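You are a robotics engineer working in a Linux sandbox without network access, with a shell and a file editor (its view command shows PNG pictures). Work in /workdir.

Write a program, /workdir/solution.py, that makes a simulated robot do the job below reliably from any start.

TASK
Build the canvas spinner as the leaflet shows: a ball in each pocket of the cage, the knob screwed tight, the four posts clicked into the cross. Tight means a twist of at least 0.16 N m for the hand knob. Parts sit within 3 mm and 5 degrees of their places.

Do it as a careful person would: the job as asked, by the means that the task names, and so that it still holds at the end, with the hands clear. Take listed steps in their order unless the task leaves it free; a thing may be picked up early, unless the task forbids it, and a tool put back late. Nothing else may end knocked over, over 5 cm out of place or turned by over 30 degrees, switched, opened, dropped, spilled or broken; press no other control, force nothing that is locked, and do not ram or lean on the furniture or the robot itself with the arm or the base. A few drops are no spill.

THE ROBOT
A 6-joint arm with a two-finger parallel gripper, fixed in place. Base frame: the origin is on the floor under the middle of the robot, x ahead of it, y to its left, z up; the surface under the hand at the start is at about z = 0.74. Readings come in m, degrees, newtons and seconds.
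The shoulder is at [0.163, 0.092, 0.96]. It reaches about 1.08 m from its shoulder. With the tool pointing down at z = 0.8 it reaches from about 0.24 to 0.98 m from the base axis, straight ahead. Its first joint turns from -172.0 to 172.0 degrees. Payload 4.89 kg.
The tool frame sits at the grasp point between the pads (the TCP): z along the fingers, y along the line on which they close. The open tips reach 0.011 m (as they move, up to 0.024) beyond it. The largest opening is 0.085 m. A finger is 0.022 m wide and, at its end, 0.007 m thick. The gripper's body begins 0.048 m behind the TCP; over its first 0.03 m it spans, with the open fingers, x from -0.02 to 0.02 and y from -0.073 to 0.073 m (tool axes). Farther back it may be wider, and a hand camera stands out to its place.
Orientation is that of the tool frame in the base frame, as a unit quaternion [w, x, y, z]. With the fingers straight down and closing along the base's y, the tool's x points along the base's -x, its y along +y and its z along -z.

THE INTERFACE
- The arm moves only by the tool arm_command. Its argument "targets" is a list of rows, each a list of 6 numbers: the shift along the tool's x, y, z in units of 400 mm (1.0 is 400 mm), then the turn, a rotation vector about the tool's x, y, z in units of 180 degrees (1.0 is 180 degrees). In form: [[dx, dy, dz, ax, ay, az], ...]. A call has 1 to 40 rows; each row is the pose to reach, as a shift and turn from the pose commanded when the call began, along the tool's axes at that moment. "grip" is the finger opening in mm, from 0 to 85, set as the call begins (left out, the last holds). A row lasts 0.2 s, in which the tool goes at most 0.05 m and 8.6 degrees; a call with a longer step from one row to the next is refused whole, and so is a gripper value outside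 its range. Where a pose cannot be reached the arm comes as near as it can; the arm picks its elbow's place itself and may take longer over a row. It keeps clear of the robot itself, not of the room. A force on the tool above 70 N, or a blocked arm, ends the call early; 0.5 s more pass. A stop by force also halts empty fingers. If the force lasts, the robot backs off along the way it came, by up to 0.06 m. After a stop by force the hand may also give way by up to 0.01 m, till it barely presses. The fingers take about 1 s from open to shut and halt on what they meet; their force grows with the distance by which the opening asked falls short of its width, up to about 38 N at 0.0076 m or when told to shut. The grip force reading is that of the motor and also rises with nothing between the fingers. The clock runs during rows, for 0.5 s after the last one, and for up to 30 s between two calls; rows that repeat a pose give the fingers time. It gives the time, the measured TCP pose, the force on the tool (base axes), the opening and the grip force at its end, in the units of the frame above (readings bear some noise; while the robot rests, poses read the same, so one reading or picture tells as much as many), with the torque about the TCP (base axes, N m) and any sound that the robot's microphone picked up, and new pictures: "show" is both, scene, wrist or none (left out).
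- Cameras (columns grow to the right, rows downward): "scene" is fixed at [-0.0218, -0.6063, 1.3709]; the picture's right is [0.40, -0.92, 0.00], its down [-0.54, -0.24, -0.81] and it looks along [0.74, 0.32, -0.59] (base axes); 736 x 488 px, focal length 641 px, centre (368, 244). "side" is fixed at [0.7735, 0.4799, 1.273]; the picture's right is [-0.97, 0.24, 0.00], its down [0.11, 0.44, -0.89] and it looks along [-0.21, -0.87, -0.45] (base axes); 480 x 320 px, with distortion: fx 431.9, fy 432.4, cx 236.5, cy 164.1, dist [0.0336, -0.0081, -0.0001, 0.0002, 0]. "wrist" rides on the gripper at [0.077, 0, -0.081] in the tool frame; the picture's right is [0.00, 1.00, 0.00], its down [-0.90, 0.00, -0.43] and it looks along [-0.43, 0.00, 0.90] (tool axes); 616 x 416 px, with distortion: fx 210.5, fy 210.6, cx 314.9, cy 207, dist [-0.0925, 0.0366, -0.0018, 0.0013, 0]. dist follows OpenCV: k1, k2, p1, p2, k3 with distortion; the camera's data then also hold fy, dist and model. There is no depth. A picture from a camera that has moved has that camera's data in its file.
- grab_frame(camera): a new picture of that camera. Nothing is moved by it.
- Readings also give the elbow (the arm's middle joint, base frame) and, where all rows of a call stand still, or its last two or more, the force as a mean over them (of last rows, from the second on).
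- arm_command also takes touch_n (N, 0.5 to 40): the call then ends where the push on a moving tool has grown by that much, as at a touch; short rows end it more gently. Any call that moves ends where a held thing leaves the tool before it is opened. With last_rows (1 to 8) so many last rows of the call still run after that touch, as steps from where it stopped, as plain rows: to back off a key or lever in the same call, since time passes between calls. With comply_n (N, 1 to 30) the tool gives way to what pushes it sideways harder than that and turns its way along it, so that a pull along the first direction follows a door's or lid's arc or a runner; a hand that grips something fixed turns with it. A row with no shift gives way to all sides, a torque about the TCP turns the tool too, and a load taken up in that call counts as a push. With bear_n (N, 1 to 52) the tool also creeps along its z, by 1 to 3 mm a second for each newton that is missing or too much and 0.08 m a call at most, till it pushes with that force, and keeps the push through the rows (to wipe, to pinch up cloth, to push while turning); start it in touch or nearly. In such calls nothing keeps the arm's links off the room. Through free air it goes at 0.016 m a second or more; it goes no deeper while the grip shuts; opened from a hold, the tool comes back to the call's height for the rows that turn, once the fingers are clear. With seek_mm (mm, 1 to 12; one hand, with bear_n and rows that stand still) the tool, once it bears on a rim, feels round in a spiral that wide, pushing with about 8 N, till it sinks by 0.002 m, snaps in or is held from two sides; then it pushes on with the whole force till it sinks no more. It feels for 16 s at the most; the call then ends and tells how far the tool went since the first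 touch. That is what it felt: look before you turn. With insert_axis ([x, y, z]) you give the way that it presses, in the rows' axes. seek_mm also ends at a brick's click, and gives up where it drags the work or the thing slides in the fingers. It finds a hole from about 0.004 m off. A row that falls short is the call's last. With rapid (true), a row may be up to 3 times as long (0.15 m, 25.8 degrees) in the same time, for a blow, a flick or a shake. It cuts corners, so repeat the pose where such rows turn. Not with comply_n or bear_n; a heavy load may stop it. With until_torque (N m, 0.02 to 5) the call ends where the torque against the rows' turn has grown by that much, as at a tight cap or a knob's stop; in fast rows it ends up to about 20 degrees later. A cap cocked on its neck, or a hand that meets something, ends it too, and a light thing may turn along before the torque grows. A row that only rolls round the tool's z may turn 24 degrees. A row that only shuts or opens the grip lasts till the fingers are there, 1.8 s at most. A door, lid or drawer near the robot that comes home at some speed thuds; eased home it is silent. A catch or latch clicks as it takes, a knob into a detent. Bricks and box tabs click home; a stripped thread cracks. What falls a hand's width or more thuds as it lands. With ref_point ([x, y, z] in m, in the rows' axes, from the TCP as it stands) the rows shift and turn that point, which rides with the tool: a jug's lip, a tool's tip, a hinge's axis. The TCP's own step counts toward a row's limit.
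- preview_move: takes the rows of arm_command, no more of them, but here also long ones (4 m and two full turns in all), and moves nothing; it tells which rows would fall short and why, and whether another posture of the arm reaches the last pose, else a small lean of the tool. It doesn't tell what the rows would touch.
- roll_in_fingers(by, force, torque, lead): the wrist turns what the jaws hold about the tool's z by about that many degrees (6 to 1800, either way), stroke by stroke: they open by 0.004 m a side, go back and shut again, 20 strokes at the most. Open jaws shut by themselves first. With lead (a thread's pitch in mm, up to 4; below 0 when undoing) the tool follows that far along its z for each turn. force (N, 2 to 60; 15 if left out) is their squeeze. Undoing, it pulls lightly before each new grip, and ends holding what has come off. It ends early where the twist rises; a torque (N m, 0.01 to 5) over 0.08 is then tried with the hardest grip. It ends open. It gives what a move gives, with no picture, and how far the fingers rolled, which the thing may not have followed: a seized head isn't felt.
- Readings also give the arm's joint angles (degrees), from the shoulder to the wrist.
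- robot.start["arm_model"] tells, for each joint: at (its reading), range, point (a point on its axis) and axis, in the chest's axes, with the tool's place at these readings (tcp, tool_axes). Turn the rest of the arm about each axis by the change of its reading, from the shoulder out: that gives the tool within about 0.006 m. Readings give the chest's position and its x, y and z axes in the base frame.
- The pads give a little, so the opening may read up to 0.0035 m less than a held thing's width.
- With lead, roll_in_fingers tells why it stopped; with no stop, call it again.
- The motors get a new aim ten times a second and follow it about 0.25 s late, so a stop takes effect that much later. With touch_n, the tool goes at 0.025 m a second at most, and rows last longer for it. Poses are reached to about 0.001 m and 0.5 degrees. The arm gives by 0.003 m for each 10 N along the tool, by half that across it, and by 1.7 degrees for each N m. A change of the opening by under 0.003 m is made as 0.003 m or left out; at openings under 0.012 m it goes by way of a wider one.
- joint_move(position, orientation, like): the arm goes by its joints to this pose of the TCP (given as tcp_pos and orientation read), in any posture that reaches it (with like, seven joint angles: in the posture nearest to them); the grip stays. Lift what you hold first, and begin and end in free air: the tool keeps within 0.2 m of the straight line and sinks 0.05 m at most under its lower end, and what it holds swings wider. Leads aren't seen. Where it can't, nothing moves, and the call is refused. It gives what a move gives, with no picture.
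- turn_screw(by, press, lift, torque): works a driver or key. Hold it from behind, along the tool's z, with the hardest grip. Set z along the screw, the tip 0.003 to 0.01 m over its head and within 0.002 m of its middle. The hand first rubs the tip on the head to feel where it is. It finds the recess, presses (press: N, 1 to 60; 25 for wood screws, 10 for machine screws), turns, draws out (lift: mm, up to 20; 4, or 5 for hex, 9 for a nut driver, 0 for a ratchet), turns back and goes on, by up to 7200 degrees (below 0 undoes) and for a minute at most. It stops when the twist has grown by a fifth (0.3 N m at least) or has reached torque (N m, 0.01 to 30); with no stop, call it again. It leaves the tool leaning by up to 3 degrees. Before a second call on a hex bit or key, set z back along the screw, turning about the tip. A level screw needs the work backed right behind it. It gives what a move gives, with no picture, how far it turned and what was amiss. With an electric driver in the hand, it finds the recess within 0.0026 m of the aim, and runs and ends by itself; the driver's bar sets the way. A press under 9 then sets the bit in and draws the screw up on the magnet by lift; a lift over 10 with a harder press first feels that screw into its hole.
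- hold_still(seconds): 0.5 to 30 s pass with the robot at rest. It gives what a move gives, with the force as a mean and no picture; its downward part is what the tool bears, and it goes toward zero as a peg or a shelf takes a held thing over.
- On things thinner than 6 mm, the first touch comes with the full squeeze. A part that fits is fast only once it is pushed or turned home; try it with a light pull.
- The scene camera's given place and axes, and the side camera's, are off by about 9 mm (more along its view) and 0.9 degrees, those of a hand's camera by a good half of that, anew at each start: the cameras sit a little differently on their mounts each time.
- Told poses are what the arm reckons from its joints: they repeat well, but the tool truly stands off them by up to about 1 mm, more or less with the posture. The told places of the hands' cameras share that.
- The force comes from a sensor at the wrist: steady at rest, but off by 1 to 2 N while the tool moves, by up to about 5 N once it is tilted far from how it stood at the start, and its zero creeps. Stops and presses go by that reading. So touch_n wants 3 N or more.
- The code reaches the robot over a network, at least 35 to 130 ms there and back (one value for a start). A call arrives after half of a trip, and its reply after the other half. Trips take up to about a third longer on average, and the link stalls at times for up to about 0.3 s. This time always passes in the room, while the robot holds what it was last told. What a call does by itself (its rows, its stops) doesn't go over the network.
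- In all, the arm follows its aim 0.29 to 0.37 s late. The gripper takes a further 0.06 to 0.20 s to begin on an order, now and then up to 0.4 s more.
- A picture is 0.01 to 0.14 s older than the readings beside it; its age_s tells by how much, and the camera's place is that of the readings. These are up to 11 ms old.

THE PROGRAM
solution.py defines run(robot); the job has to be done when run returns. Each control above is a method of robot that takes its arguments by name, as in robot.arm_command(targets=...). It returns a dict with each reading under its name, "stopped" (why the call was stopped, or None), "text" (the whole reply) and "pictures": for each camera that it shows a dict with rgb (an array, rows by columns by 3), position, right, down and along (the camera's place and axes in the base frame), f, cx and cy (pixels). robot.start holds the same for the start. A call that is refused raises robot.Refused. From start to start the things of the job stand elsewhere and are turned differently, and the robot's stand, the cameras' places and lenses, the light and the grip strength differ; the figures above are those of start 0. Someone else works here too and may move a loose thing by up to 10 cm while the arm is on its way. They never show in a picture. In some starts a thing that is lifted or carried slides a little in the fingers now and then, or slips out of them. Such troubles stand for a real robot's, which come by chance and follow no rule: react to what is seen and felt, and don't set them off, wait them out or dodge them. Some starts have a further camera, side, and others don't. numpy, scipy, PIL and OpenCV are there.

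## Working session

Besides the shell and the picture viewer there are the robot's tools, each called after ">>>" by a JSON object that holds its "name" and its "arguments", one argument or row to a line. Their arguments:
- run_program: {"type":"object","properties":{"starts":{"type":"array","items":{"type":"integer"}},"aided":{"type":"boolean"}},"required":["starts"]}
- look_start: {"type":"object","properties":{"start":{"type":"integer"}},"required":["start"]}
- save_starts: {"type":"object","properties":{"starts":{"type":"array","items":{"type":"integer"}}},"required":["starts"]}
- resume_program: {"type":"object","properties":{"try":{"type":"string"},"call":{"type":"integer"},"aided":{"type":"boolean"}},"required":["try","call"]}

Start 0 reads:
t: 0.0
tcp_pos: [0.5029, -0.2921, 1.1015]
orientation: [0.0, 0.0, 1.0, 0.0]
wrist_force: [0.0, 0.0, 0.0]
moment: [0.0, 0.0, 0.0]
opening: 0.0852
grasp_force: 0.1
joint angles: [-48.0, 3.1, 0.0, 92.8, 96.0, 90.0, -48.0]
elbow: [0.0811, -0.0129, 1.3841]
chest position: [-0.0, 0.0, 0.96]
chest axes: [[1.0, 0.0, 0.0], [0.0, 1.0, 0.0], [0.0, 0.0, 1.0]]
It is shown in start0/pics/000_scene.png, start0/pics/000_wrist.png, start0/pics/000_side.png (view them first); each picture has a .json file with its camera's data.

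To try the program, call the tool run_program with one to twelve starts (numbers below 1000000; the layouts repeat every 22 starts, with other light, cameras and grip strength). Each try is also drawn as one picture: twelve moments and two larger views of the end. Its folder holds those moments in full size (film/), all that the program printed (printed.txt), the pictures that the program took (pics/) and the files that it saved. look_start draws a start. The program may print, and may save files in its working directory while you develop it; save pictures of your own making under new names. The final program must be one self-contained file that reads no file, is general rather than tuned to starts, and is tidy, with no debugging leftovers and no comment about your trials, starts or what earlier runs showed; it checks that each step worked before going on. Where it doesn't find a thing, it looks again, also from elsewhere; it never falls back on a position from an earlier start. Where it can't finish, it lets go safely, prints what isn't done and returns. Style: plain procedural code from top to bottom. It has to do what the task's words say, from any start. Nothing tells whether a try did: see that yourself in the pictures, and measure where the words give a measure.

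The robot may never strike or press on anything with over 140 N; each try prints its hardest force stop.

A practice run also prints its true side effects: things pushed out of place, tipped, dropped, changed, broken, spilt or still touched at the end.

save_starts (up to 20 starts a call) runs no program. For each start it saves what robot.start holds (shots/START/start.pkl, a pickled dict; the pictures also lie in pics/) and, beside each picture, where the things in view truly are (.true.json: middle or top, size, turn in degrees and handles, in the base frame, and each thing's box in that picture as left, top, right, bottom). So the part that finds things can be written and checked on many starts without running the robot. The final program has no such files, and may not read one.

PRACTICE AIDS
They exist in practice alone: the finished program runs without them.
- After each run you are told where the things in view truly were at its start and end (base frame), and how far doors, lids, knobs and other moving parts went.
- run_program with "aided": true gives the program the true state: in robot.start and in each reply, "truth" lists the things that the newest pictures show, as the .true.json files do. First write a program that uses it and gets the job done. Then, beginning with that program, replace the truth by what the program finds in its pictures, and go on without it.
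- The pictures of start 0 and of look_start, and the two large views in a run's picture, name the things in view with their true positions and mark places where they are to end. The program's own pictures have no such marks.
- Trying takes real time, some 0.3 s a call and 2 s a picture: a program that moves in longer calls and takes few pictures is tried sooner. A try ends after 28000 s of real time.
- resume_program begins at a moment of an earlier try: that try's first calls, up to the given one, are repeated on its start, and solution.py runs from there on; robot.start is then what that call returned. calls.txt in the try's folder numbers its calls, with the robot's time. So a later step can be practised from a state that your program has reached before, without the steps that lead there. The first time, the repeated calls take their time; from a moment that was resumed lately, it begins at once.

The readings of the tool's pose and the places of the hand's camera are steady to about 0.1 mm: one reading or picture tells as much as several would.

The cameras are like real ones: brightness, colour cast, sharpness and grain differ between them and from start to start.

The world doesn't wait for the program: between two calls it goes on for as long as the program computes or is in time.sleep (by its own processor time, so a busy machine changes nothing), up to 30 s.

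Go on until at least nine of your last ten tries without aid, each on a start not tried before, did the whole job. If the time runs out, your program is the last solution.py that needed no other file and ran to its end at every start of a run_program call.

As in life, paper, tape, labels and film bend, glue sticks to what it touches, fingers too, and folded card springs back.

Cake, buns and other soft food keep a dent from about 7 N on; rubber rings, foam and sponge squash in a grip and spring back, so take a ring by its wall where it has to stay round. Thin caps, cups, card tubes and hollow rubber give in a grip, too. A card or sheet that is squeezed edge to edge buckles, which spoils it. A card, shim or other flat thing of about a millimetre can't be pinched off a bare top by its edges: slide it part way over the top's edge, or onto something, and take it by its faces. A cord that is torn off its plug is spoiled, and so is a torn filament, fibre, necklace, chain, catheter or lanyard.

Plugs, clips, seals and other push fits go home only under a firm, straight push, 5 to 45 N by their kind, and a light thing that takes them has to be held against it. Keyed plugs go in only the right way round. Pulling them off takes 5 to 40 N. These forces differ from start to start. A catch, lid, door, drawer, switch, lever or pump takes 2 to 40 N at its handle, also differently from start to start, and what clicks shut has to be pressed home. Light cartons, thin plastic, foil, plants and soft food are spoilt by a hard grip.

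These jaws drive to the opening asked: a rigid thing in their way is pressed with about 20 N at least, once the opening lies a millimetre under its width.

```bash
cd /workdir; ls -laR . | head -50; for f in start0/pics/*.json; do echo $f; cat $f; echo; done; nproc; python3 -V
```

```text
.:
total 16
drwxr-xr-x  4 agent agent 4096 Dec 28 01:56 .
drwxr-xr-x 22 root  root  4096 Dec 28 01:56 ..
drwxr-xr-x  2 agent agent 4096 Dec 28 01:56 pics
drwxr-xr-x  3 agent agent 4096 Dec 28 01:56 start0

./pics:
total 8
drwxr-xr-x 2 agent agent 4096 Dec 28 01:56 .
drwxr-xr-x 4 agent agent 4096 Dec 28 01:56 ..

./start0:
total 12
drwxr-xr-x 3 agent agent 4096 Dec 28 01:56 .
drwxr-xr-x 4 agent agent 4096 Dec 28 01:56 ..
drwxr-xr-x 2 agent agent 4096 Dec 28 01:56 pics

./start0/pics:
total 1128
drwxr-xr-x 2 agent agent   4096 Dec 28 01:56 .
drwxr-xr-x 3 agent agent   4096 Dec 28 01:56 ..
-rw-r--r-- 1 agent agent    200 Jan  1  1970 000_scene.json
-rw-r--r-- 1 agent agent 515478 Jan  1  1970 000_scene.png
-rw-r--r-- 1 agent agent    276 Jan  1  1970 000_side.json
-rw-r--r-- 1 agent agent 271523 Jan  1  1970 000_side.png
-rw-r--r-- 1 agent agent    272 Jan  1  1970 000_wrist.json
-rw-r--r-- 1 agent agent 342237 Jan  1  1970 000_wrist.png
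start0/pics/000_scene.json
{"position": [-0.0218, -0.6063, 1.3709], "right": [0.4006, -0.9163, 0.0], "down": [-0.5422, -0.2371, -0.8061], "along": [0.7386, 0.3229, -0.5918], "f": 641.1, "cx": 368.0, "cy": 244.0, "age_s": 0.091}
start0/pics/000_side.json
{"position": [0.7735, 0.4799, 1.273], "right": [-0.9709, 0.2393, 0.0], "down": [0.1076, 0.4365, -0.8933], "along": [-0.2138, -0.8673, -0.4495], "f": 431.9, "cx": 236.5, "cy": 164.1, "fy": 432.4, "dist": [0.0336, -0.0081, -0.0001, 0.0002, 0], "model": "radial", "age_s": 0.101}
start0/pics/000_wrist.json
{"position": [0.4259, -0.2921, 1.1824], "right": [-0.0014, 1.0, -0.0017], "down": [0.9028, 0.002, 0.43], "along": [0.43, -0.0009, -0.9028], "f": 210.5, "cx": 314.9, "cy": 207.0, "fy": 210.6, "dist": [-0.0925, 0.0366, -0.0018, 0.0013, 0], "model": "radial", "age_s": 0.108}
2
Python 3.13.15
```

View /workdir/start0/pics/000_scene.png

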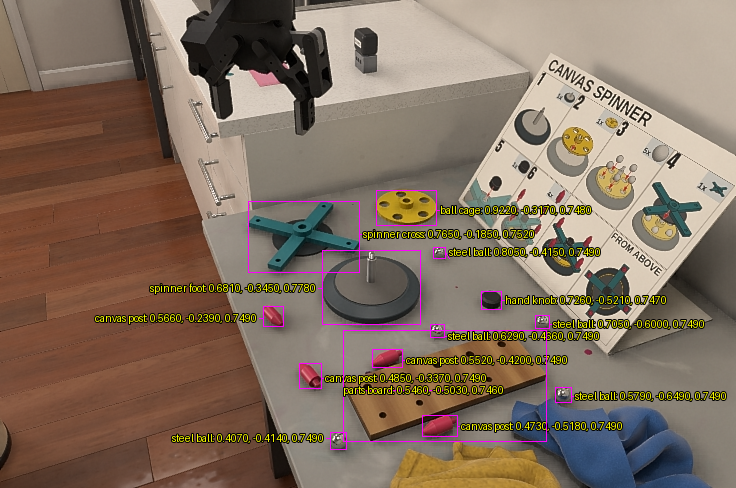

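View /workdir/start0/pics/000_wrist.png

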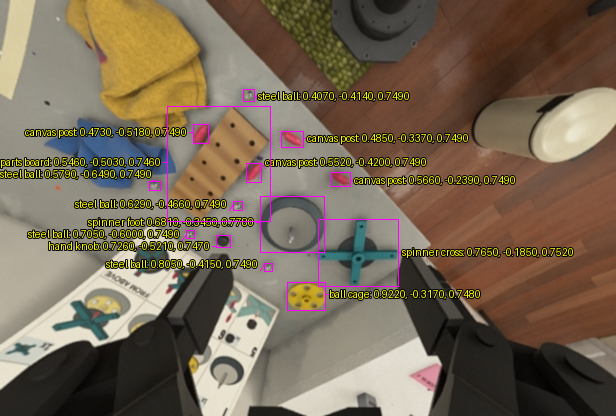

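View /workdir/start0/pics/000_side.png

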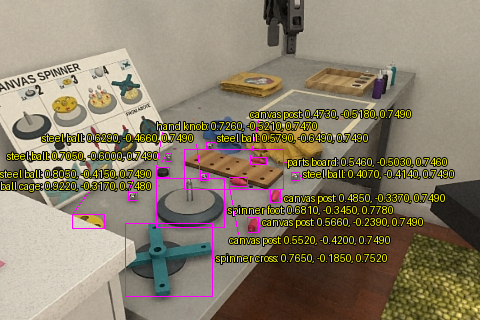

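>>> {"name": "save_starts", "arguments": {
  "starts": [0,1,2,3,4,5,6,7,8,9,10,11,12,13,14,15,16,17,18,19]
}}

```text
shots/0: start.pkl, pics/000_scene.true.json, pics/000_wrist.true.json, pics/000_side.true.json
shots/1: start.pkl, pics/000_scene.true.json, pics/000_wrist.true.json, pics/000_side.true.json
shots/2: start.pkl, pics/000_scene.true.json, pics/000_wrist.true.json, pics/000_side.true.json
shots/3: start.pkl, pics/000_scene.true.json, pics/000_wrist.true.json, pics/000_side.true.json
shots/4: start.pkl, pics/000_scene.true.json, pics/000_wrist.true.json, pics/000_side.true.json
shots/5: start.pkl, pics/000_scene.true.json, pics/000_wrist.true.json, pics/000_side.true.json
shots/6: start.pkl, pics/000_scene.true.json, pics/000_wrist.true.json, pics/000_side.true.json
shots/7: start.pkl, pics/000_scene.true.json, pics/000_wrist.true.json, pics/000_side.true.json
shots/8: start.pkl, pics/000_scene.true.json, pics/000_wrist.true.json, pics/000_side.true.json
shots/9: start.pkl, pics/000_scene.true.json, pics/000_wrist.true.json, pics/000_side.true.json
shots/10: start.pkl, pics/000_scene.true.json, pics/000_wrist.true.json, pics/000_side.true.json
shots/11: start.pkl, pics/000_scene.true.json, pics/000_wrist.true.json, pics/000_side.true.json
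shots/12: start.pkl, pics/000_scene.true.json, pics/000_wrist.true.json, pics/000_side.true.json
shots/13: start.pkl, pics/000_scene.true.json, pics/000_wrist.true.json, pics/000_side.true.json
shots/14: start.pkl, pics/000_scene.true.json, pics/000_wrist.true.json, pics/000_side.true.json
shots/15: start.pkl, pics/000_scene.true.json, pics/000_wrist.true.json, pics/000_side.true.json
shots/16: start.pkl, pics/000_scene.true.json, pics/000_wrist.true.json, pics/000_side.true.json
shots/17: start.pkl, pics/000_scene.true.json, pics/000_wrist.true.json, pics/000_side.true.json
shots/18: start.pkl, pics/000_scene.true.json, pics/000_wrist.true.json, pics/000_side.true.json
shots/19: start.pkl, pics/000_scene.true.json, pics/000_wrist.true.json, pics/000_side.true.json
```

>>> {"name": "save_starts", "arguments": {
  "starts": [20,21]
}}

```text
shots/20: start.pkl, pics/000_scene.true.json, pics/000_wrist.true.json, pics/000_side.true.json
shots/21: start.pkl, pics/000_scene.true.json, pics/000_wrist.true.json, pics/000_side.true.json
```

```bash
cd /workdir; ls -R shots/0; cat shots/0/pics/000_scene.true.json; echo; python3 -c "
import pickle
d=pickle.load(open('shots/0/start.pkl','rb'))
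for k,v in d.items():
    if k=='pictures':
        for c,p in v.items(): print(c,{a:(b if a!='rgb' else b.shape) for a,b in p.items()})
    else: print(k,v)
"
```

```text
shots/0:
pics
start.pkl

shots/0/pics:
000_scene.json
000_scene.png
000_scene.true.json
000_side.json
000_side.png
000_side.true.json
000_wrist.json
000_wrist.png
000_wrist.true.json
{"time_s": 0.0, "things": [{"name": "spinner foot", "centre": [0.681, -0.345, 0.778], "size": [0.15, 0.15, 0.077], "yaw": -113.0, "tilt": 0, "foot_top_z": [0.74, 0.817], "box": [322, 250, 420, 324]}, {"name": "ball cage", "centre": [0.922, -0.317, 0.748], "size": [0.11, 0.11, 0.017], "yaw": -129.0, "tilt": 0, "foot_top_z": [0.74, 0.757], "box": [376, 190, 436, 225]}, {"name": "spinner cross", "centre": [0.765, -0.185, 0.752], "size": [0.2, 0.2, 0.024], "yaw": -90.0, "tilt": 0, "foot_top_z": [0.74, 0.764], "box": [248, 201, 359, 272]}, {"name": "steel ball", "centre": [0.407, -0.414, 0.749], "size": [0.019, 0.019, 0.019], "yaw": -74.0, "tilt": 0, "foot_top_z": [0.74, 0.759], "box": [330, 432, 346, 449]}, {"name": "steel ball", "centre": [0.629, -0.466, 0.749], "size": [0.019, 0.019, 0.019], "yaw": -134.0, "tilt": 0, "foot_top_z": [0.74, 0.759], "box": [430, 324, 444, 337]}, {"name": "steel ball", "centre": [0.705, -0.6, 0.749], "size": [0.019, 0.019, 0.019], "yaw": 42.0, "tilt": 0, "foot_top_z": [0.74, 0.759], "box": [535, 315, 549, 328]}, {"name": "steel ball", "centre": [0.579, -0.649, 0.749], "size": [0.019, 0.019, 0.019], "yaw": 75.0, "tilt": 0, "foot_top_z": [0.74, 0.759], "box": [555, 387, 571, 402]}, {"name": "steel ball", "centre": [0.805, -0.415, 0.749], "size": [0.019, 0.019, 0.019], "yaw": -137.0, "tilt": 0, "foot_top_z": [0.74, 0.759], "box": [433, 247, 445, 258]}, {"name": "hand knob", "centre": [0.726, -0.521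, 0.747], "size": [0.03, 0.03, 0.014], "yaw": 150.0, "tilt": 0, "foot_top_z": [0.74, 0.754], "box": [481, 291, 501, 309]}, {"name": "canvas post", "centre": [0.552, -0.42, 0.749], "size": [0.018, 0.018, 0.045], "yaw": 141.0, "tilt": 90, "foot_top_z": [0.74, 0.758], "box": [372, 349, 402, 367]}, {"name": "canvas post", "centre": [0.473, -0.518, 0.749], "size": [0.018, 0.018, 0.045], "yaw": 48.0, "tilt": 90, "foot_top_z": [0.739, 0.759], "box": [422, 415, 457, 436]}, {"name": "canvas post", "centre": [0.485, -0.337, 0.749], "size": [0.018, 0.018, 0.045], "yaw": 57.0, "tilt": 90, "foot_top_z": [0.74, 0.758], "box": [299, 363, 321, 388]}, {"name": "canvas post", "centre": [0.566, -0.239, 0.749], "size": [0.018, 0.018, 0.045], "yaw": -121.0, "tilt": 90, "foot_top_z": [0.74, 0.758], "box": [263, 306, 283, 326]}, {"name": "parts board", "centre": [0.546, -0.503, 0.746], "size": [0.09, 0.25, 0.013], "yaw": -135.0, "tilt": 0, "foot_top_z": [0.74, 0.753], "box": [343, 330, 546, 441]}]}
stopped None
text t: 0.0
tcp_pos: [0.5029, -0.2921, 1.1015]
orientation: [0.0, 0.0, 1.0, 0.0]
wrist_force: [0.0, 0.0, 0.0]
moment: [0.0, 0.0, 0.0]
opening: 0.0852
grasp_force: 0.1
joint angles: [-48.0, 3.1, 0.0, 92.8, 96.0, 90.0, -48.0]
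elbow: [0.0811, -0.0129, 1.3841]
chest position: [-0.0, 0.0, 0.96]
chest axes: [[1.0, 0.0, 0.0], [0.0, 1.0, 0.0], [0.0, 0.0, 1.0]]
t 0.0
tcp_pos [0.5029, -0.2921, 1.1015]
orientation [0.0, 0.0, 1.0, 0.0]
wrist_force [0.0, 0.0, 0.0]
moment [0.0, 0.0, 0.0]
opening 0.0852
grasp_force 0.1
joint angles [-48.0, 3.1, 0.0, 92.8, 96.0, 90.0, -48.0]
elbow [0.0811, -0.0129, 1.3841]
chest position [-0.0, 0.0, 0.96]
chest axes [[1.0, 0.0, 0.0], [0.0, 1.0, 0.0], [0.0, 0.0, 1.0]]
scene {'position': array([-0.0218, -0.6063,  1.3709]), 'right': array([ 0.4006, -0.9163,  0.    ]), 'down': array([-0.5422, -0.2371, -0.8061]), 'along': array([ 0.7386,  0.3229, -0.5918]), 'f': 641.1, 'cx': 368.0, 'cy': 244.0, 'age_s': 0.091, 'rgb': (488, 736, 3)}
wrist {'position': array([ 0.4259, -0.2921,  1.1824]), 'right': array([-0.0014,  1.    , -0.0017]), 'down': array([0.9028, 0.002 , 0.43  ]), 'along': array([ 4.300e-01, -9.000e-04, -9.028e-01]), 'f': 210.5, 'cx': 314.9, 'cy': 207.0, 'fy': 210.6, 'dist': array([-0.0925,  0.0366, -0.0018,  0.0013,  0.    ]), 'model': 'radial', 'age_s': 0.108, 'rgb': (416, 616, 3)}
side {'position': array([0.7735, 0.4799, 1.273 ]), 'right': array([-0.9709,  0.2393,  0.    ]), 'down': array([ 0.1076,  0.4365, -0.8933]), 'along': array([-0.2138, -0.8673, -0.4495]), 'f': 431.9, 'cx': 236.5, 'cy': 164.1, 'fy': 432.4, 'dist': array([ 0.0336, -0.0081, -0.0001,  0.0002,  0.    ]), 'model': 'radial', 'age_s': 0.101, 'rgb': (320, 480, 3)}
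arm_model {'at': [-48.02, 3.14, 0.0, 92.8, 95.97, 90.0, -48.04], 'range': [[-170.0, 170.0], [-95.0, 112.0], [0.0, 0.0], [2.0, 164.0], [-66.0, 273.0], [-170.0, 170.0], [-175.0, 175.0]], 'point': [[0.06, 0.0, 0.0], [0.1626, 0.0923, 0.0], [0.1626, 0.0923, 0.0], [0.0808, -0.0126, 0.4244], [0.3416, -0.3024, 0.3838], [0.436, -0.2175, 0.3838], [0.5029, -0.2919, 0.2838]], 'axis': [[0.0, 0.0, 1.0], [0.7433, 0.6689, 0.0], [0.0, 0.0, 0.0], [0.7433, 0.6689, 0.0], [-0.7433, -0.6689, 0.0], [-0.6689, 0.7433, -0.0005], [0.0003, -0.0004, -1.0]], 'slides': [False, False, False, False, False, False, False], 'tcp': [0.5029, -0.2919, 0.1418], 'tool_axes': [[-1.0, -0.0004, -0.0003], [-0.0004, 1.0, -0.0004], [0.0003, -0.0004, -1.0]]}
```

```bash
cd /workdir; mkdir -p v; cat > mont.py <<'E'
import sys,cv2,numpy as np
def mont(files,out,cols,scale=1):
    ims=[cv2.imread(f) for f in files]
    h=max(i.shape[0] for i in ims);w=max(i.shape[1] for i in ims)
    rows=(len(ims)+cols-1)//cols
    M=np.zeros((rows*h,cols*w,3),np.uint8)
    for k,i in enumerate(ims):
        M[k//cols*h:k//cols*h+i.shape[0],k%cols*w:k%cols*w+i.shape[1]]=i
    if scale!=1: M=cv2.resize(M,None,fx=scale,fy=scale,interpolation=cv2.INTER_CUBIC if scale>1 else cv2.INTER_AREA)
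    cv2.imwrite(out,M)
if __name__=='__main__':
    mont(sys.argv[4:],sys.argv[1],int(sys.argv[2]),float(sys.argv[3]))
E
python3 -c "
import cv2
i=cv2.imread('shots/0/pics/000_scene.png')
cv2.imwrite('v/a.png',cv2.resize(i[40:360,440:736],None,fx=4,fy=4,interpolation=cv2.INTER_CUBIC))
cv2.imwrite('v/b.png',cv2.resize(i[170:470,220:600],None,fx=4,fy=4,interpolation=cv2.INTER_CUBIC))
"
python3 mont.py v/m1.png 3 0.9 shots/{1,2,3,4,5,6,7,8,9}/pics/000_scene.png
python3 mont.py v/m2.png 3 0.9 shots/{10,11,12,13,14,15,16,17,18,19,20,21}/pics/000_scene.png
```

```text
(no output)
```

View /workdir/v/a.png

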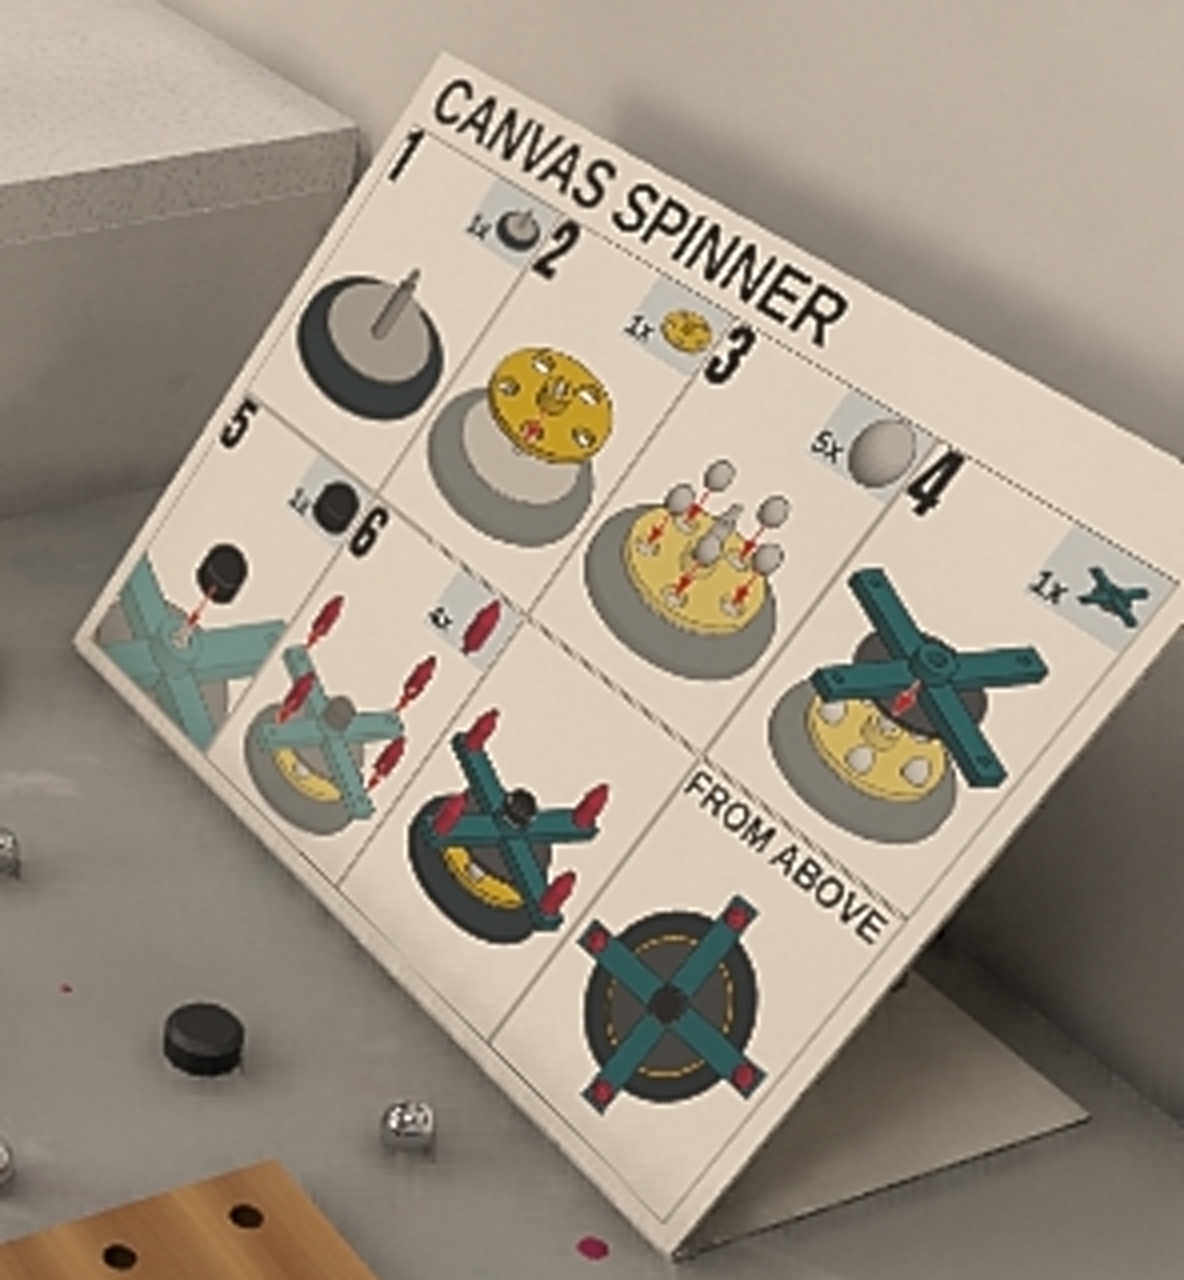

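View /workdir/v/b.png

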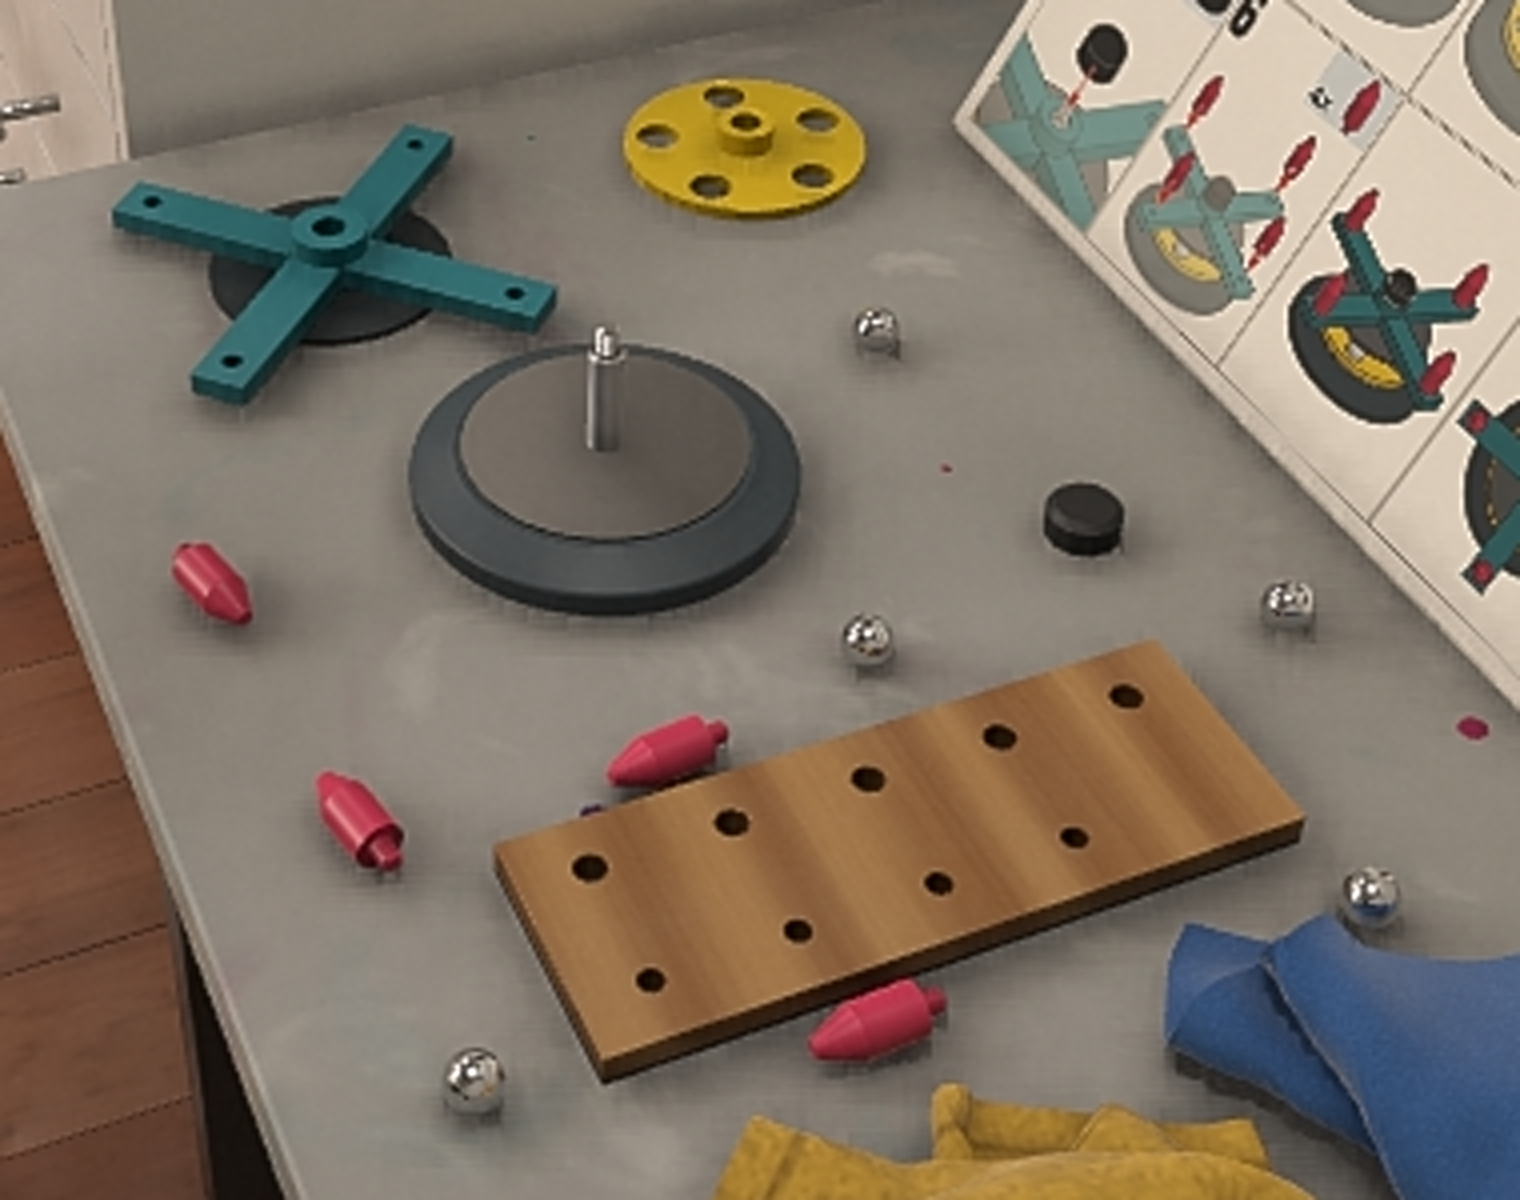

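View /workdir/v/m1.png

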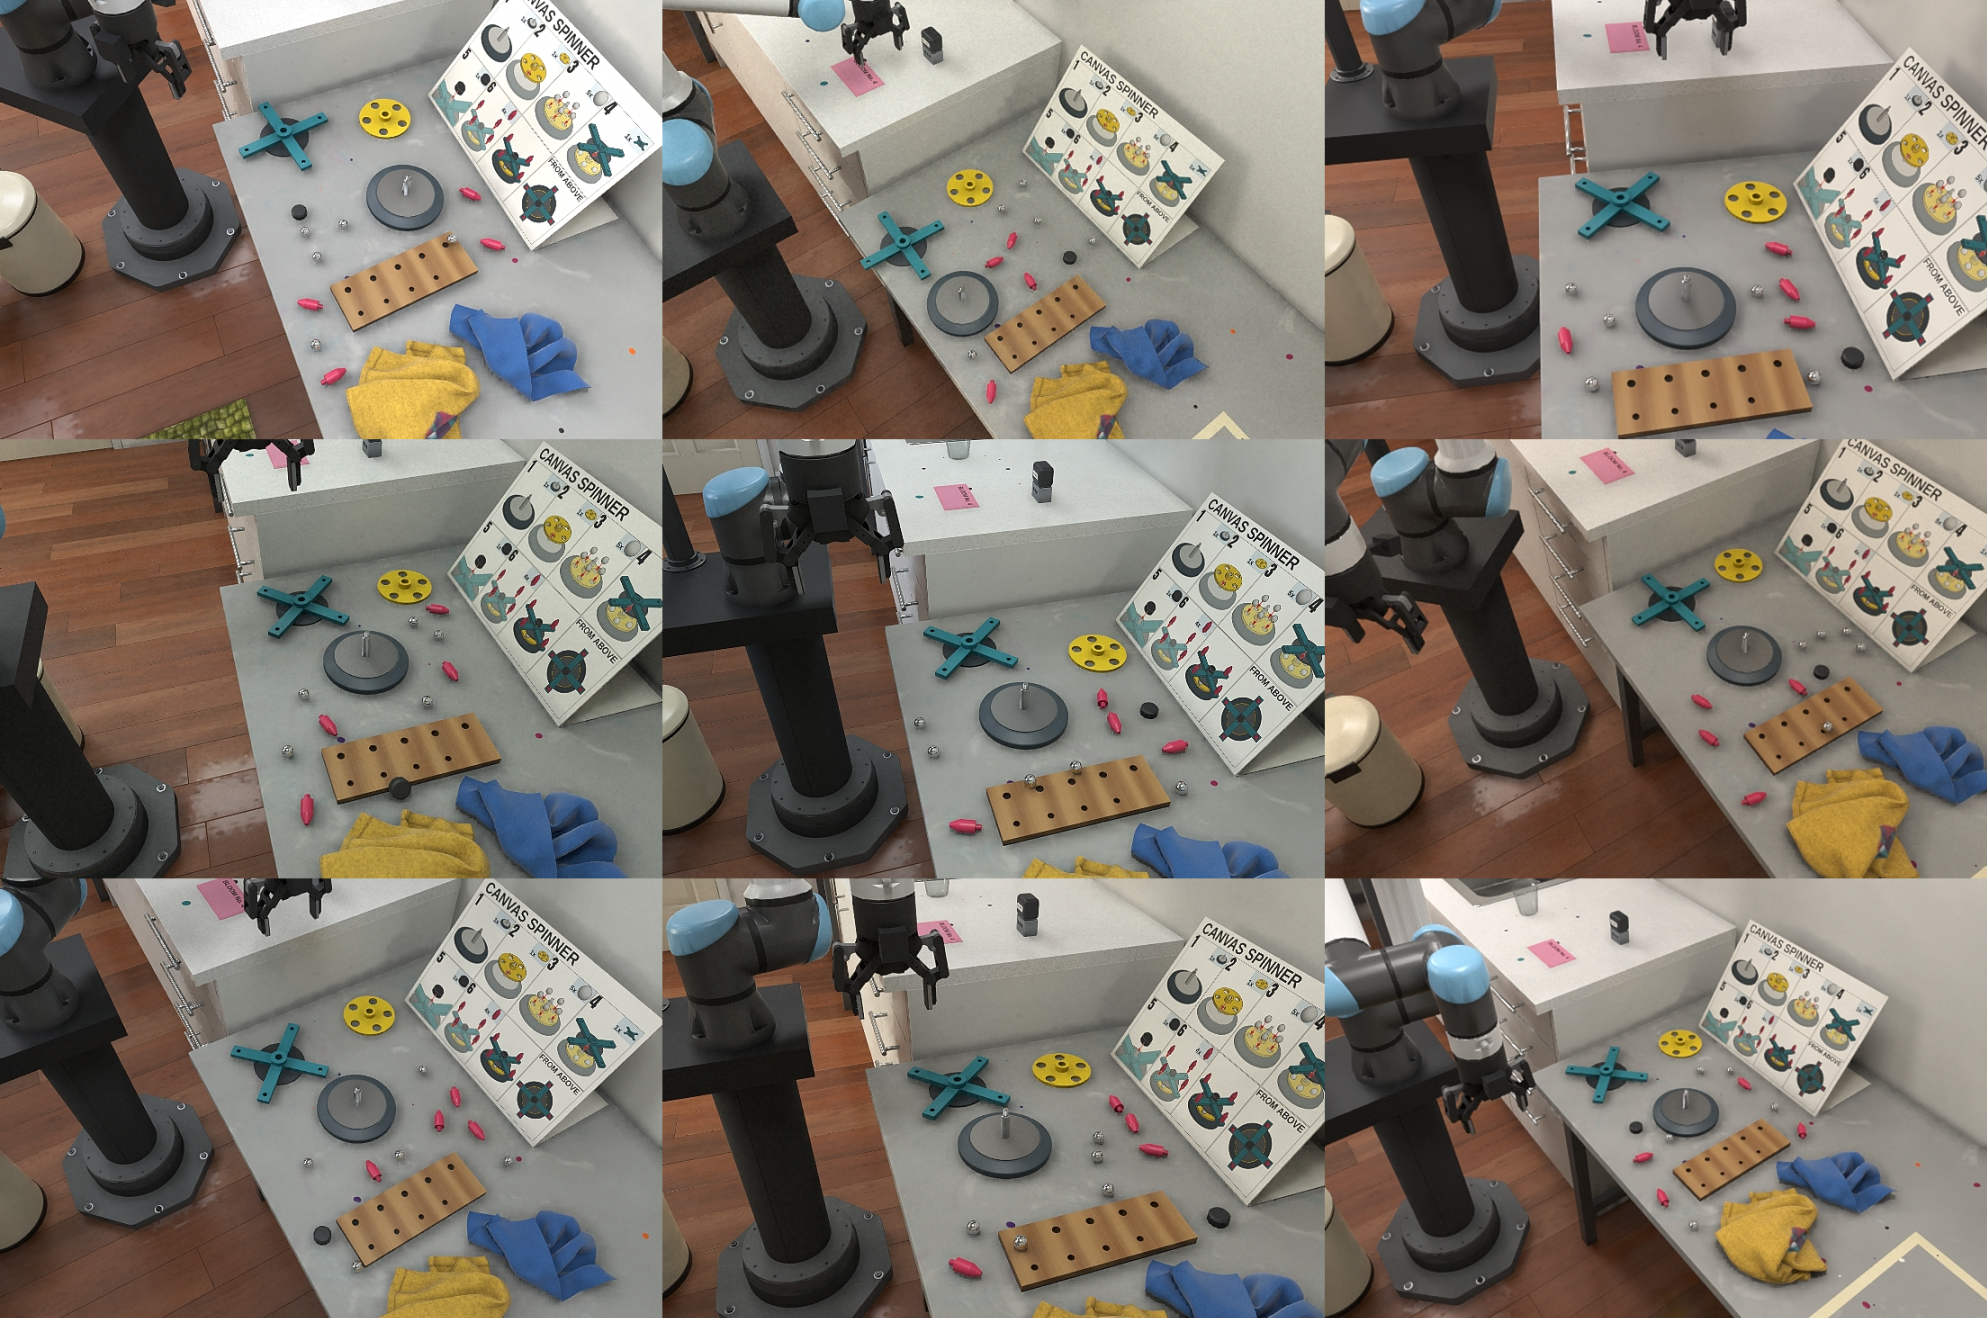

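View /workdir/v/m2.png

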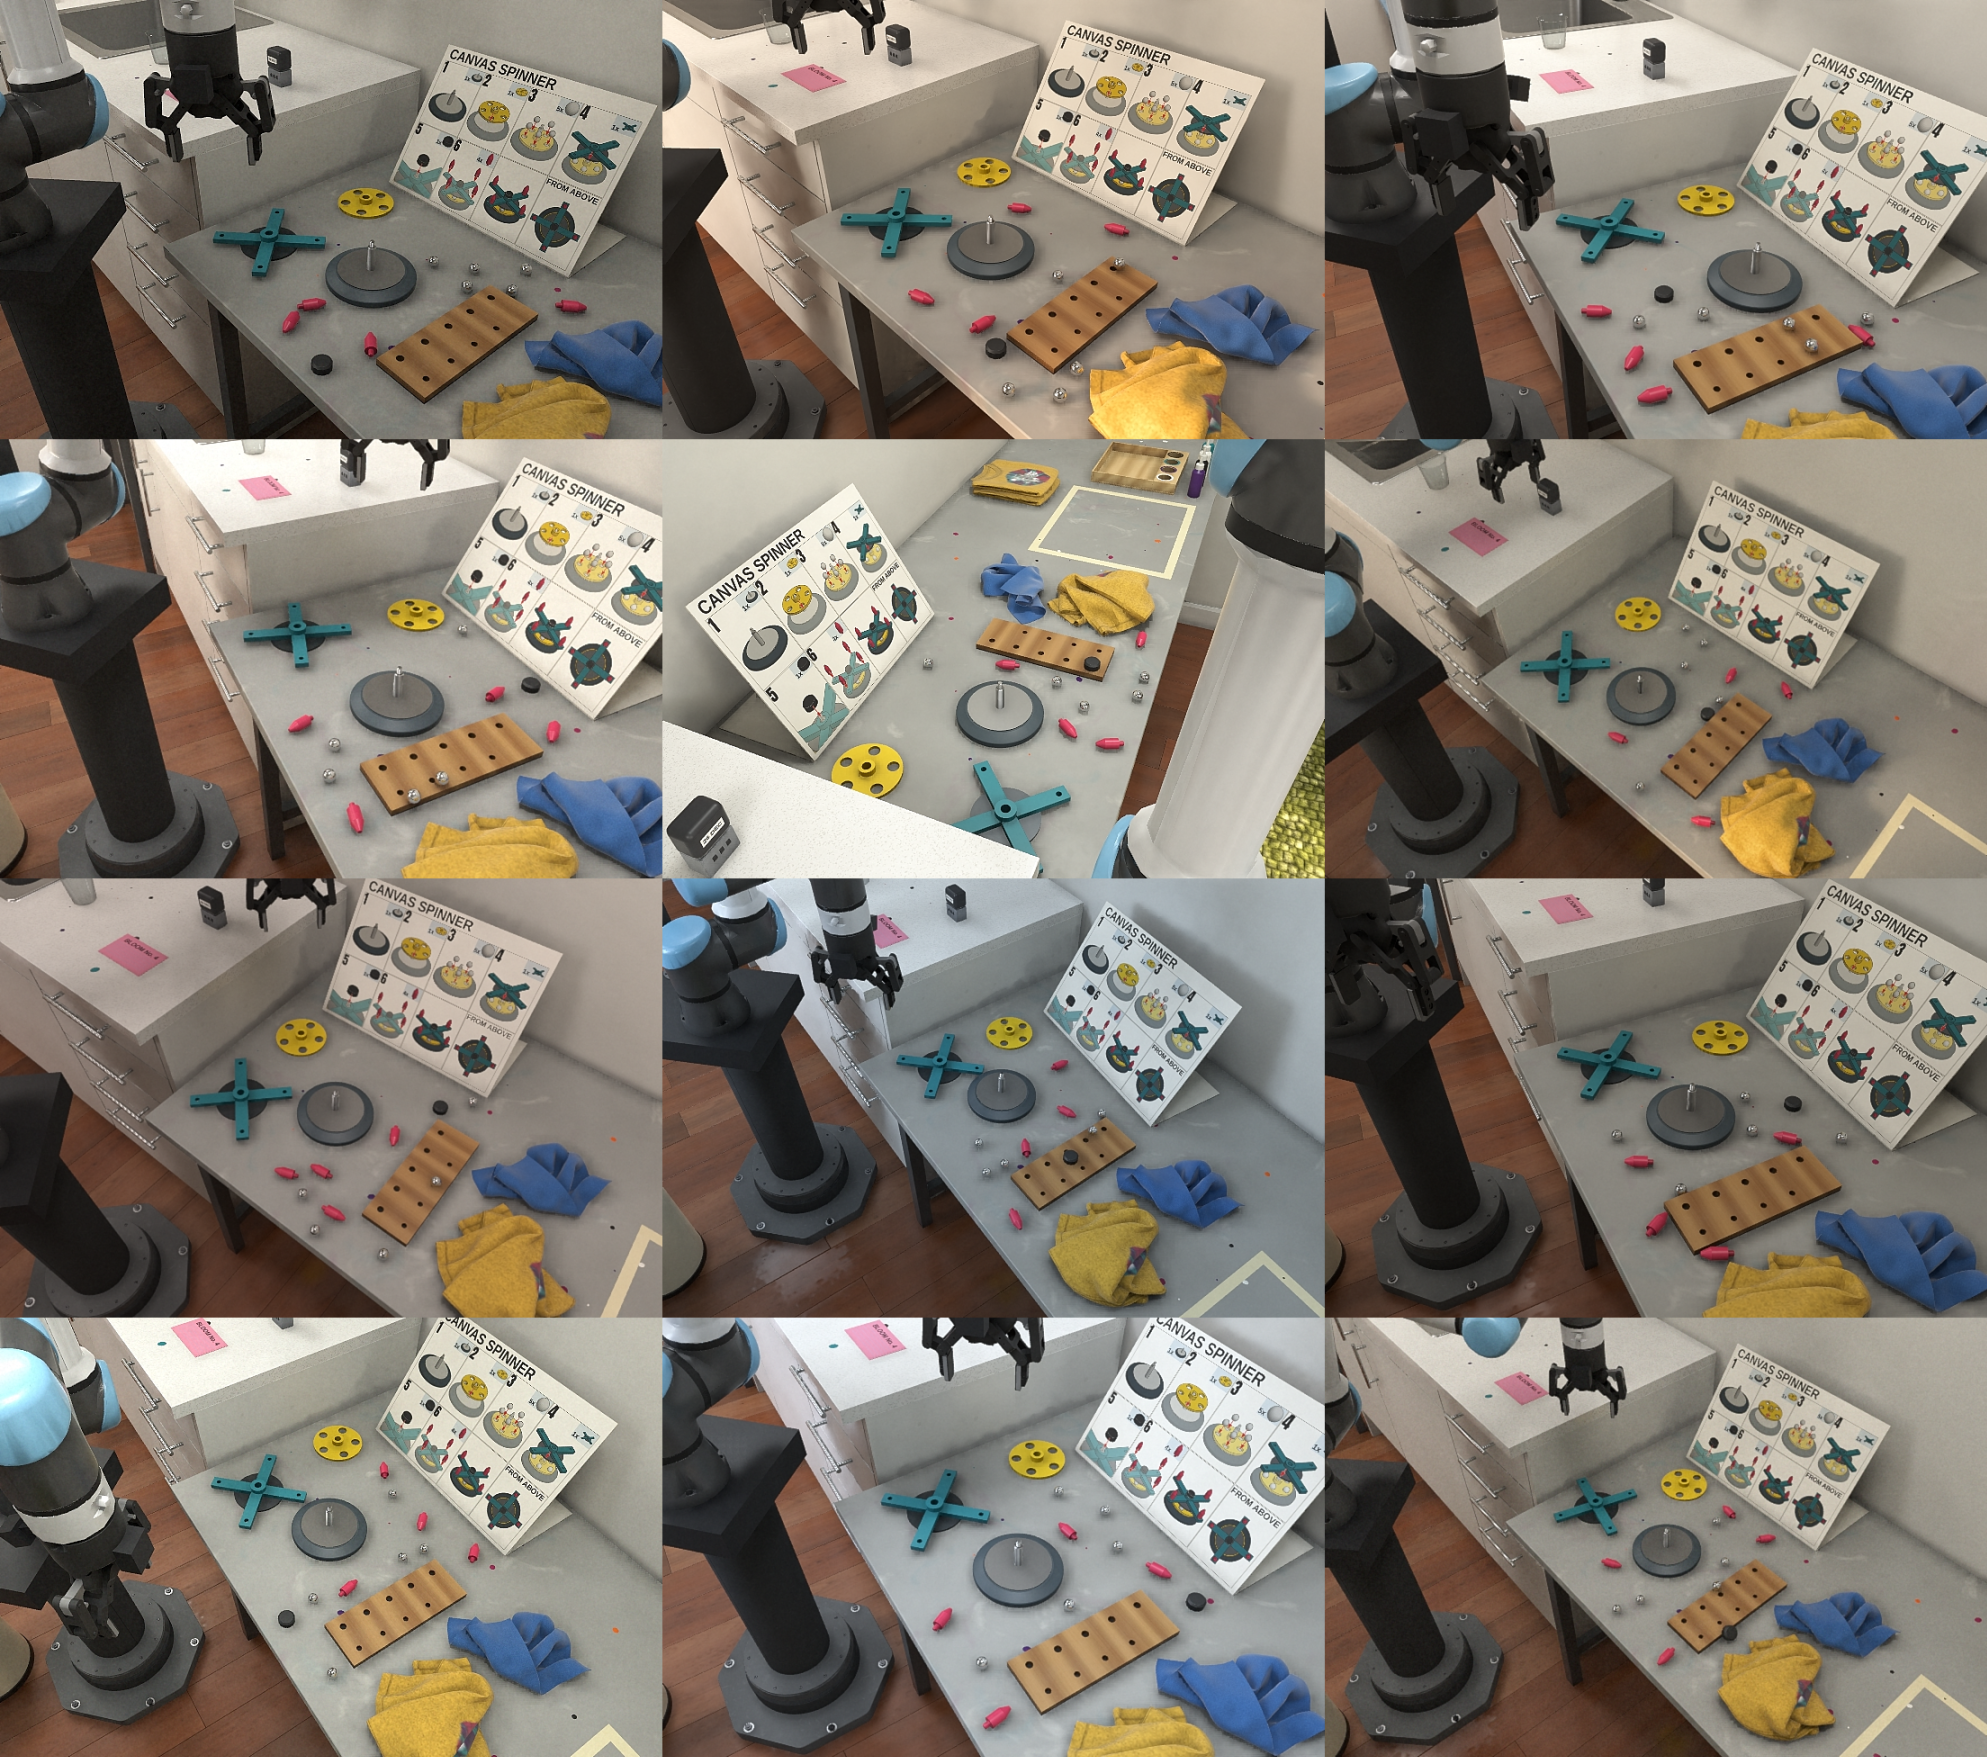

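```bash
cd /workdir; cat > tr.py <<'E'
import json,pickle,numpy as np,glob
def truth(s):
    out=[]
    for c in ['scene','wrist','side']:
        try: T=json.load(open(f'shots/{s}/pics/000_{c}.true.json'))['things']
        except Exception: continue
        for t in T:
            if not any(o['name']==t['name'] and o['centre']==t['centre'] for o in out): out.append(t)
    return out
if __name__=='__main__':
  for s in range(22):
    d=pickle.load(open(f'shots/{s}/start.pkl','rb'))
    print('---',s,d['tcp_pos'],d['orientation'],d['joint angles'],list(d['pictures']),d['chest position'],d['pictures']['scene']['position'],d['pictures']['scene']['f'],d['pictures']['wrist']['f'],d['pictures']['wrist']['rgb'].shape,d['pictures']['scene']['rgb'].shape)
    for t in sorted(truth(s),key=lambda t:t['name']):
        print('   %-14s'%t['name'],t['centre'],t['size'],t['yaw'],t['tilt'],t['foot_top_z'],'r=%.2f'%np.hypot(*t['centre'][:2]))
E
python3 tr.py
python3 mont.py v/m1.png 4 0.8 shots/{1,2,3,4,5,6,7,8,9,10,11,12,13,14,15,16,17,18,19,20}/pics/000_wrist.png
```

```text
--- 0 [0.5029, -0.2921, 1.1015] [0.0, 0.0, 1.0, 0.0] [-48.0, 3.1, 0.0, 92.8, 96.0, 90.0, -48.0] ['scene', 'wrist', 'side'] [-0.0, 0.0, 0.96] [-0.0218 -0.6063  1.3709] 641.1 210.5 (416, 616, 3) (488, 736, 3)
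   ball cage      [0.922, -0.317, 0.748] [0.11, 0.11, 0.017] -129.0 0 [0.74, 0.757] r=0.97
   canvas post    [0.552, -0.42, 0.749] [0.018, 0.018, 0.045] 141.0 90 [0.74, 0.758] r=0.69
   canvas post    [0.473, -0.518, 0.749] [0.018, 0.018, 0.045] 48.0 90 [0.739, 0.759] r=0.70
   canvas post    [0.485, -0.337, 0.749] [0.018, 0.018, 0.045] 57.0 90 [0.74, 0.758] r=0.59
   canvas post    [0.566, -0.239, 0.749] [0.018, 0.018, 0.045] -121.0 90 [0.74, 0.758] r=0.61
   hand knob      [0.726, -0.521, 0.747] [0.03, 0.03, 0.014] 150.0 0 [0.74, 0.754] r=0.89
   parts board    [0.546, -0.503, 0.746] [0.09, 0.25, 0.013] -135.0 0 [0.74, 0.753] r=0.74
   spinner cross  [0.765, -0.185, 0.752] [0.2, 0.2, 0.024] -90.0 0 [0.74, 0.764] r=0.79
   spinner foot   [0.681, -0.345, 0.778] [0.15, 0.15, 0.077] -113.0 0 [0.74, 0.817] r=0.76
   steel ball     [0.407, -0.414, 0.749] [0.019, 0.019, 0.019] -74.0 0 [0.74, 0.759] r=0.58
   steel ball     [0.629, -0.466, 0.749] [0.019, 0.019, 0.019] -134.0 0 [0.74, 0.759] r=0.78
   steel ball     [0.705, -0.6, 0.749] [0.019, 0.019, 0.019] 42.0 0 [0.74, 0.759] r=0.93
   steel ball     [0.579, -0.649, 0.749] [0.019, 0.019, 0.019] 75.0 0 [0.74, 0.759] r=0.87
   steel ball     [0.805, -0.415, 0.749] [0.019, 0.019, 0.019] -137.0 0 [0.74, 0.759] r=0.91
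--- 1 [0.188, 0.3986, 1.0162] [0.0, 0.0, 1.0, 0.0] [53.5, -10.4, 0.0, 118.2, 107.7, 90.0, 53.6] ['scene', 'wrist', 'side'] [-0.0001, 0.0002, 0.96] [0.6295 0.8946 1.5965] 584.4 210.5 (416, 616, 3) (488, 736, 3)
   ball cage      [-0.126, 0.686, 0.748] [0.11, 0.11, 0.017] 71.0 0 [0.74, 0.757] r=0.70
   canvas post    [0.329, 0.72, 0.749] [0.018, 0.018, 0.045] -79.0 90 [0.74, 0.758] r=0.79
   canvas post    [-0.004, 0.909, 0.749] [0.018, 0.018, 0.045] 171.0 90 [0.739, 0.759] r=0.91
   canvas post    [0.089, 0.977, 0.749] [0.018, 0.018, 0.045] -87.0 90 [0.74, 0.758] r=0.98
   canvas post    [0.425, 0.806, 0.749] [0.018, 0.018, 0.045] 143.0 90 [0.74, 0.758] r=0.91
   hand knob      [0.165, 0.621, 0.747] [0.03, 0.03, 0.014] 6.0 0 [0.74, 0.754] r=0.64
   spinner cross  [0.006, 0.509, 0.752] [0.2, 0.2, 0.024] 144.0 0 [0.74, 0.764] r=0.51
   spinner foot   [0.052, 0.794, 0.778] [0.15, 0.15, 0.077] -40.0 0 [0.74, 0.817] r=0.80
   steel ball     [0.117, 0.906, 0.762] [0.019, 0.019, 0.019] -48.0 0 [0.753, 0.772] r=0.91
   steel ball     [0.158, 0.709, 0.749] [0.019, 0.019, 0.019] 105.0 0 [0.74, 0.759] r=0.73
   steel ball     [0.24, 0.693, 0.749] [0.019, 0.019, 0.019] 35.0 0 [0.74, 0.759] r=0.73
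   steel ball     [0.202, 0.65, 0.749] [0.019, 0.019, 0.019] -27.0 0 [0.74, 0.759] r=0.68
   steel ball     [0.39, 0.759, 0.749] [0.019, 0.019, 0.019] 9.0 0 [0.74, 0.759] r=0.85
--- 2 [0.055, 0.4482, 1.0227] [0.0, 0.0, 1.0, 0.0] [73.2, -6.3, 0.0, 113.7, 107.5, 90.0, 73.3] ['scene', 'wrist', 'side'] [0.0001, 0.0, 0.96] [1.0255 0.0107 1.8819] 670.4 210.5 (416, 616, 3) (488, 736, 3)
   ball cage      [0.289, 0.517, 0.748] [0.11, 0.11, 0.017] 94.0 0 [0.74, 0.757] r=0.59
   canvas post    [0.577, 0.474, 0.749] [0.018, 0.018, 0.045] 169.0 90 [0.74, 0.758] r=0.75
   canvas post    [0.723, 0.264, 0.749] [0.018, 0.018, 0.045] -130.0 90 [0.739, 0.759] r=0.77
   canvas post    [0.471, 0.505, 0.749] [0.018, 0.018, 0.045] -54.0 90 [0.74, 0.758] r=0.69
   canvas post    [0.493, 0.439, 0.749] [0.018, 0.018, 0.045] 83.0 90 [0.74, 0.758] r=0.66
   date stamp     [0.02, 0.6, 0.948] [0.05, 0.034, 0.076] 0.0 0 [0.91, 0.986] r=0.60
   hand knob      [0.58, 0.583, 0.747] [0.03, 0.03, 0.014] 29.0 0 [0.74, 0.754] r=0.82
   label card     [-0.03, 0.42, 0.911] [0.127, 0.076, 0.002] 0.0 0 [0.909, 0.913] r=0.42
   spinner cross  [0.338, 0.302, 0.752] [0.2, 0.2, 0.024] 178.0 0 [0.74, 0.764] r=0.45
   spinner foot   [0.534, 0.328, 0.778] [0.15, 0.15, 0.077] -89.0 0 [0.74, 0.817] r=0.63
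   steel ball     [0.386, 0.539, 0.749] [0.019, 0.019, 0.019] -152.0 0 [0.74, 0.759] r=0.66
   steel ball     [0.577, 0.651, 0.749] [0.019, 0.019, 0.019] -140.0 0 [0.74, 0.759] r=0.87
   steel ball     [0.641, 0.277, 0.749] [0.019, 0.019, 0.019] 69.0 0 [0.74, 0.759] r=0.70
   steel ball     [0.461, 0.586, 0.749] [0.019, 0.019, 0.019] 28.0 0 [0.74, 0.759] r=0.75
   steel ball     [0.356, 0.625, 0.749] [0.019, 0.019, 0.019] -56.0 0 [0.74, 0.759] r=0.72Traceback (most recent call last):
  File "/workdir/tr.py", line 15, in <module>
    print('   %-14s'%t['name'],t['centre'],t['size'],t['yaw'],t['tilt'],t['foot_top_z'],'r=%.2f'%np.hypot(*t['centre'][:2]))
                                           ~^^^^^^^^
KeyError: 'size'
```

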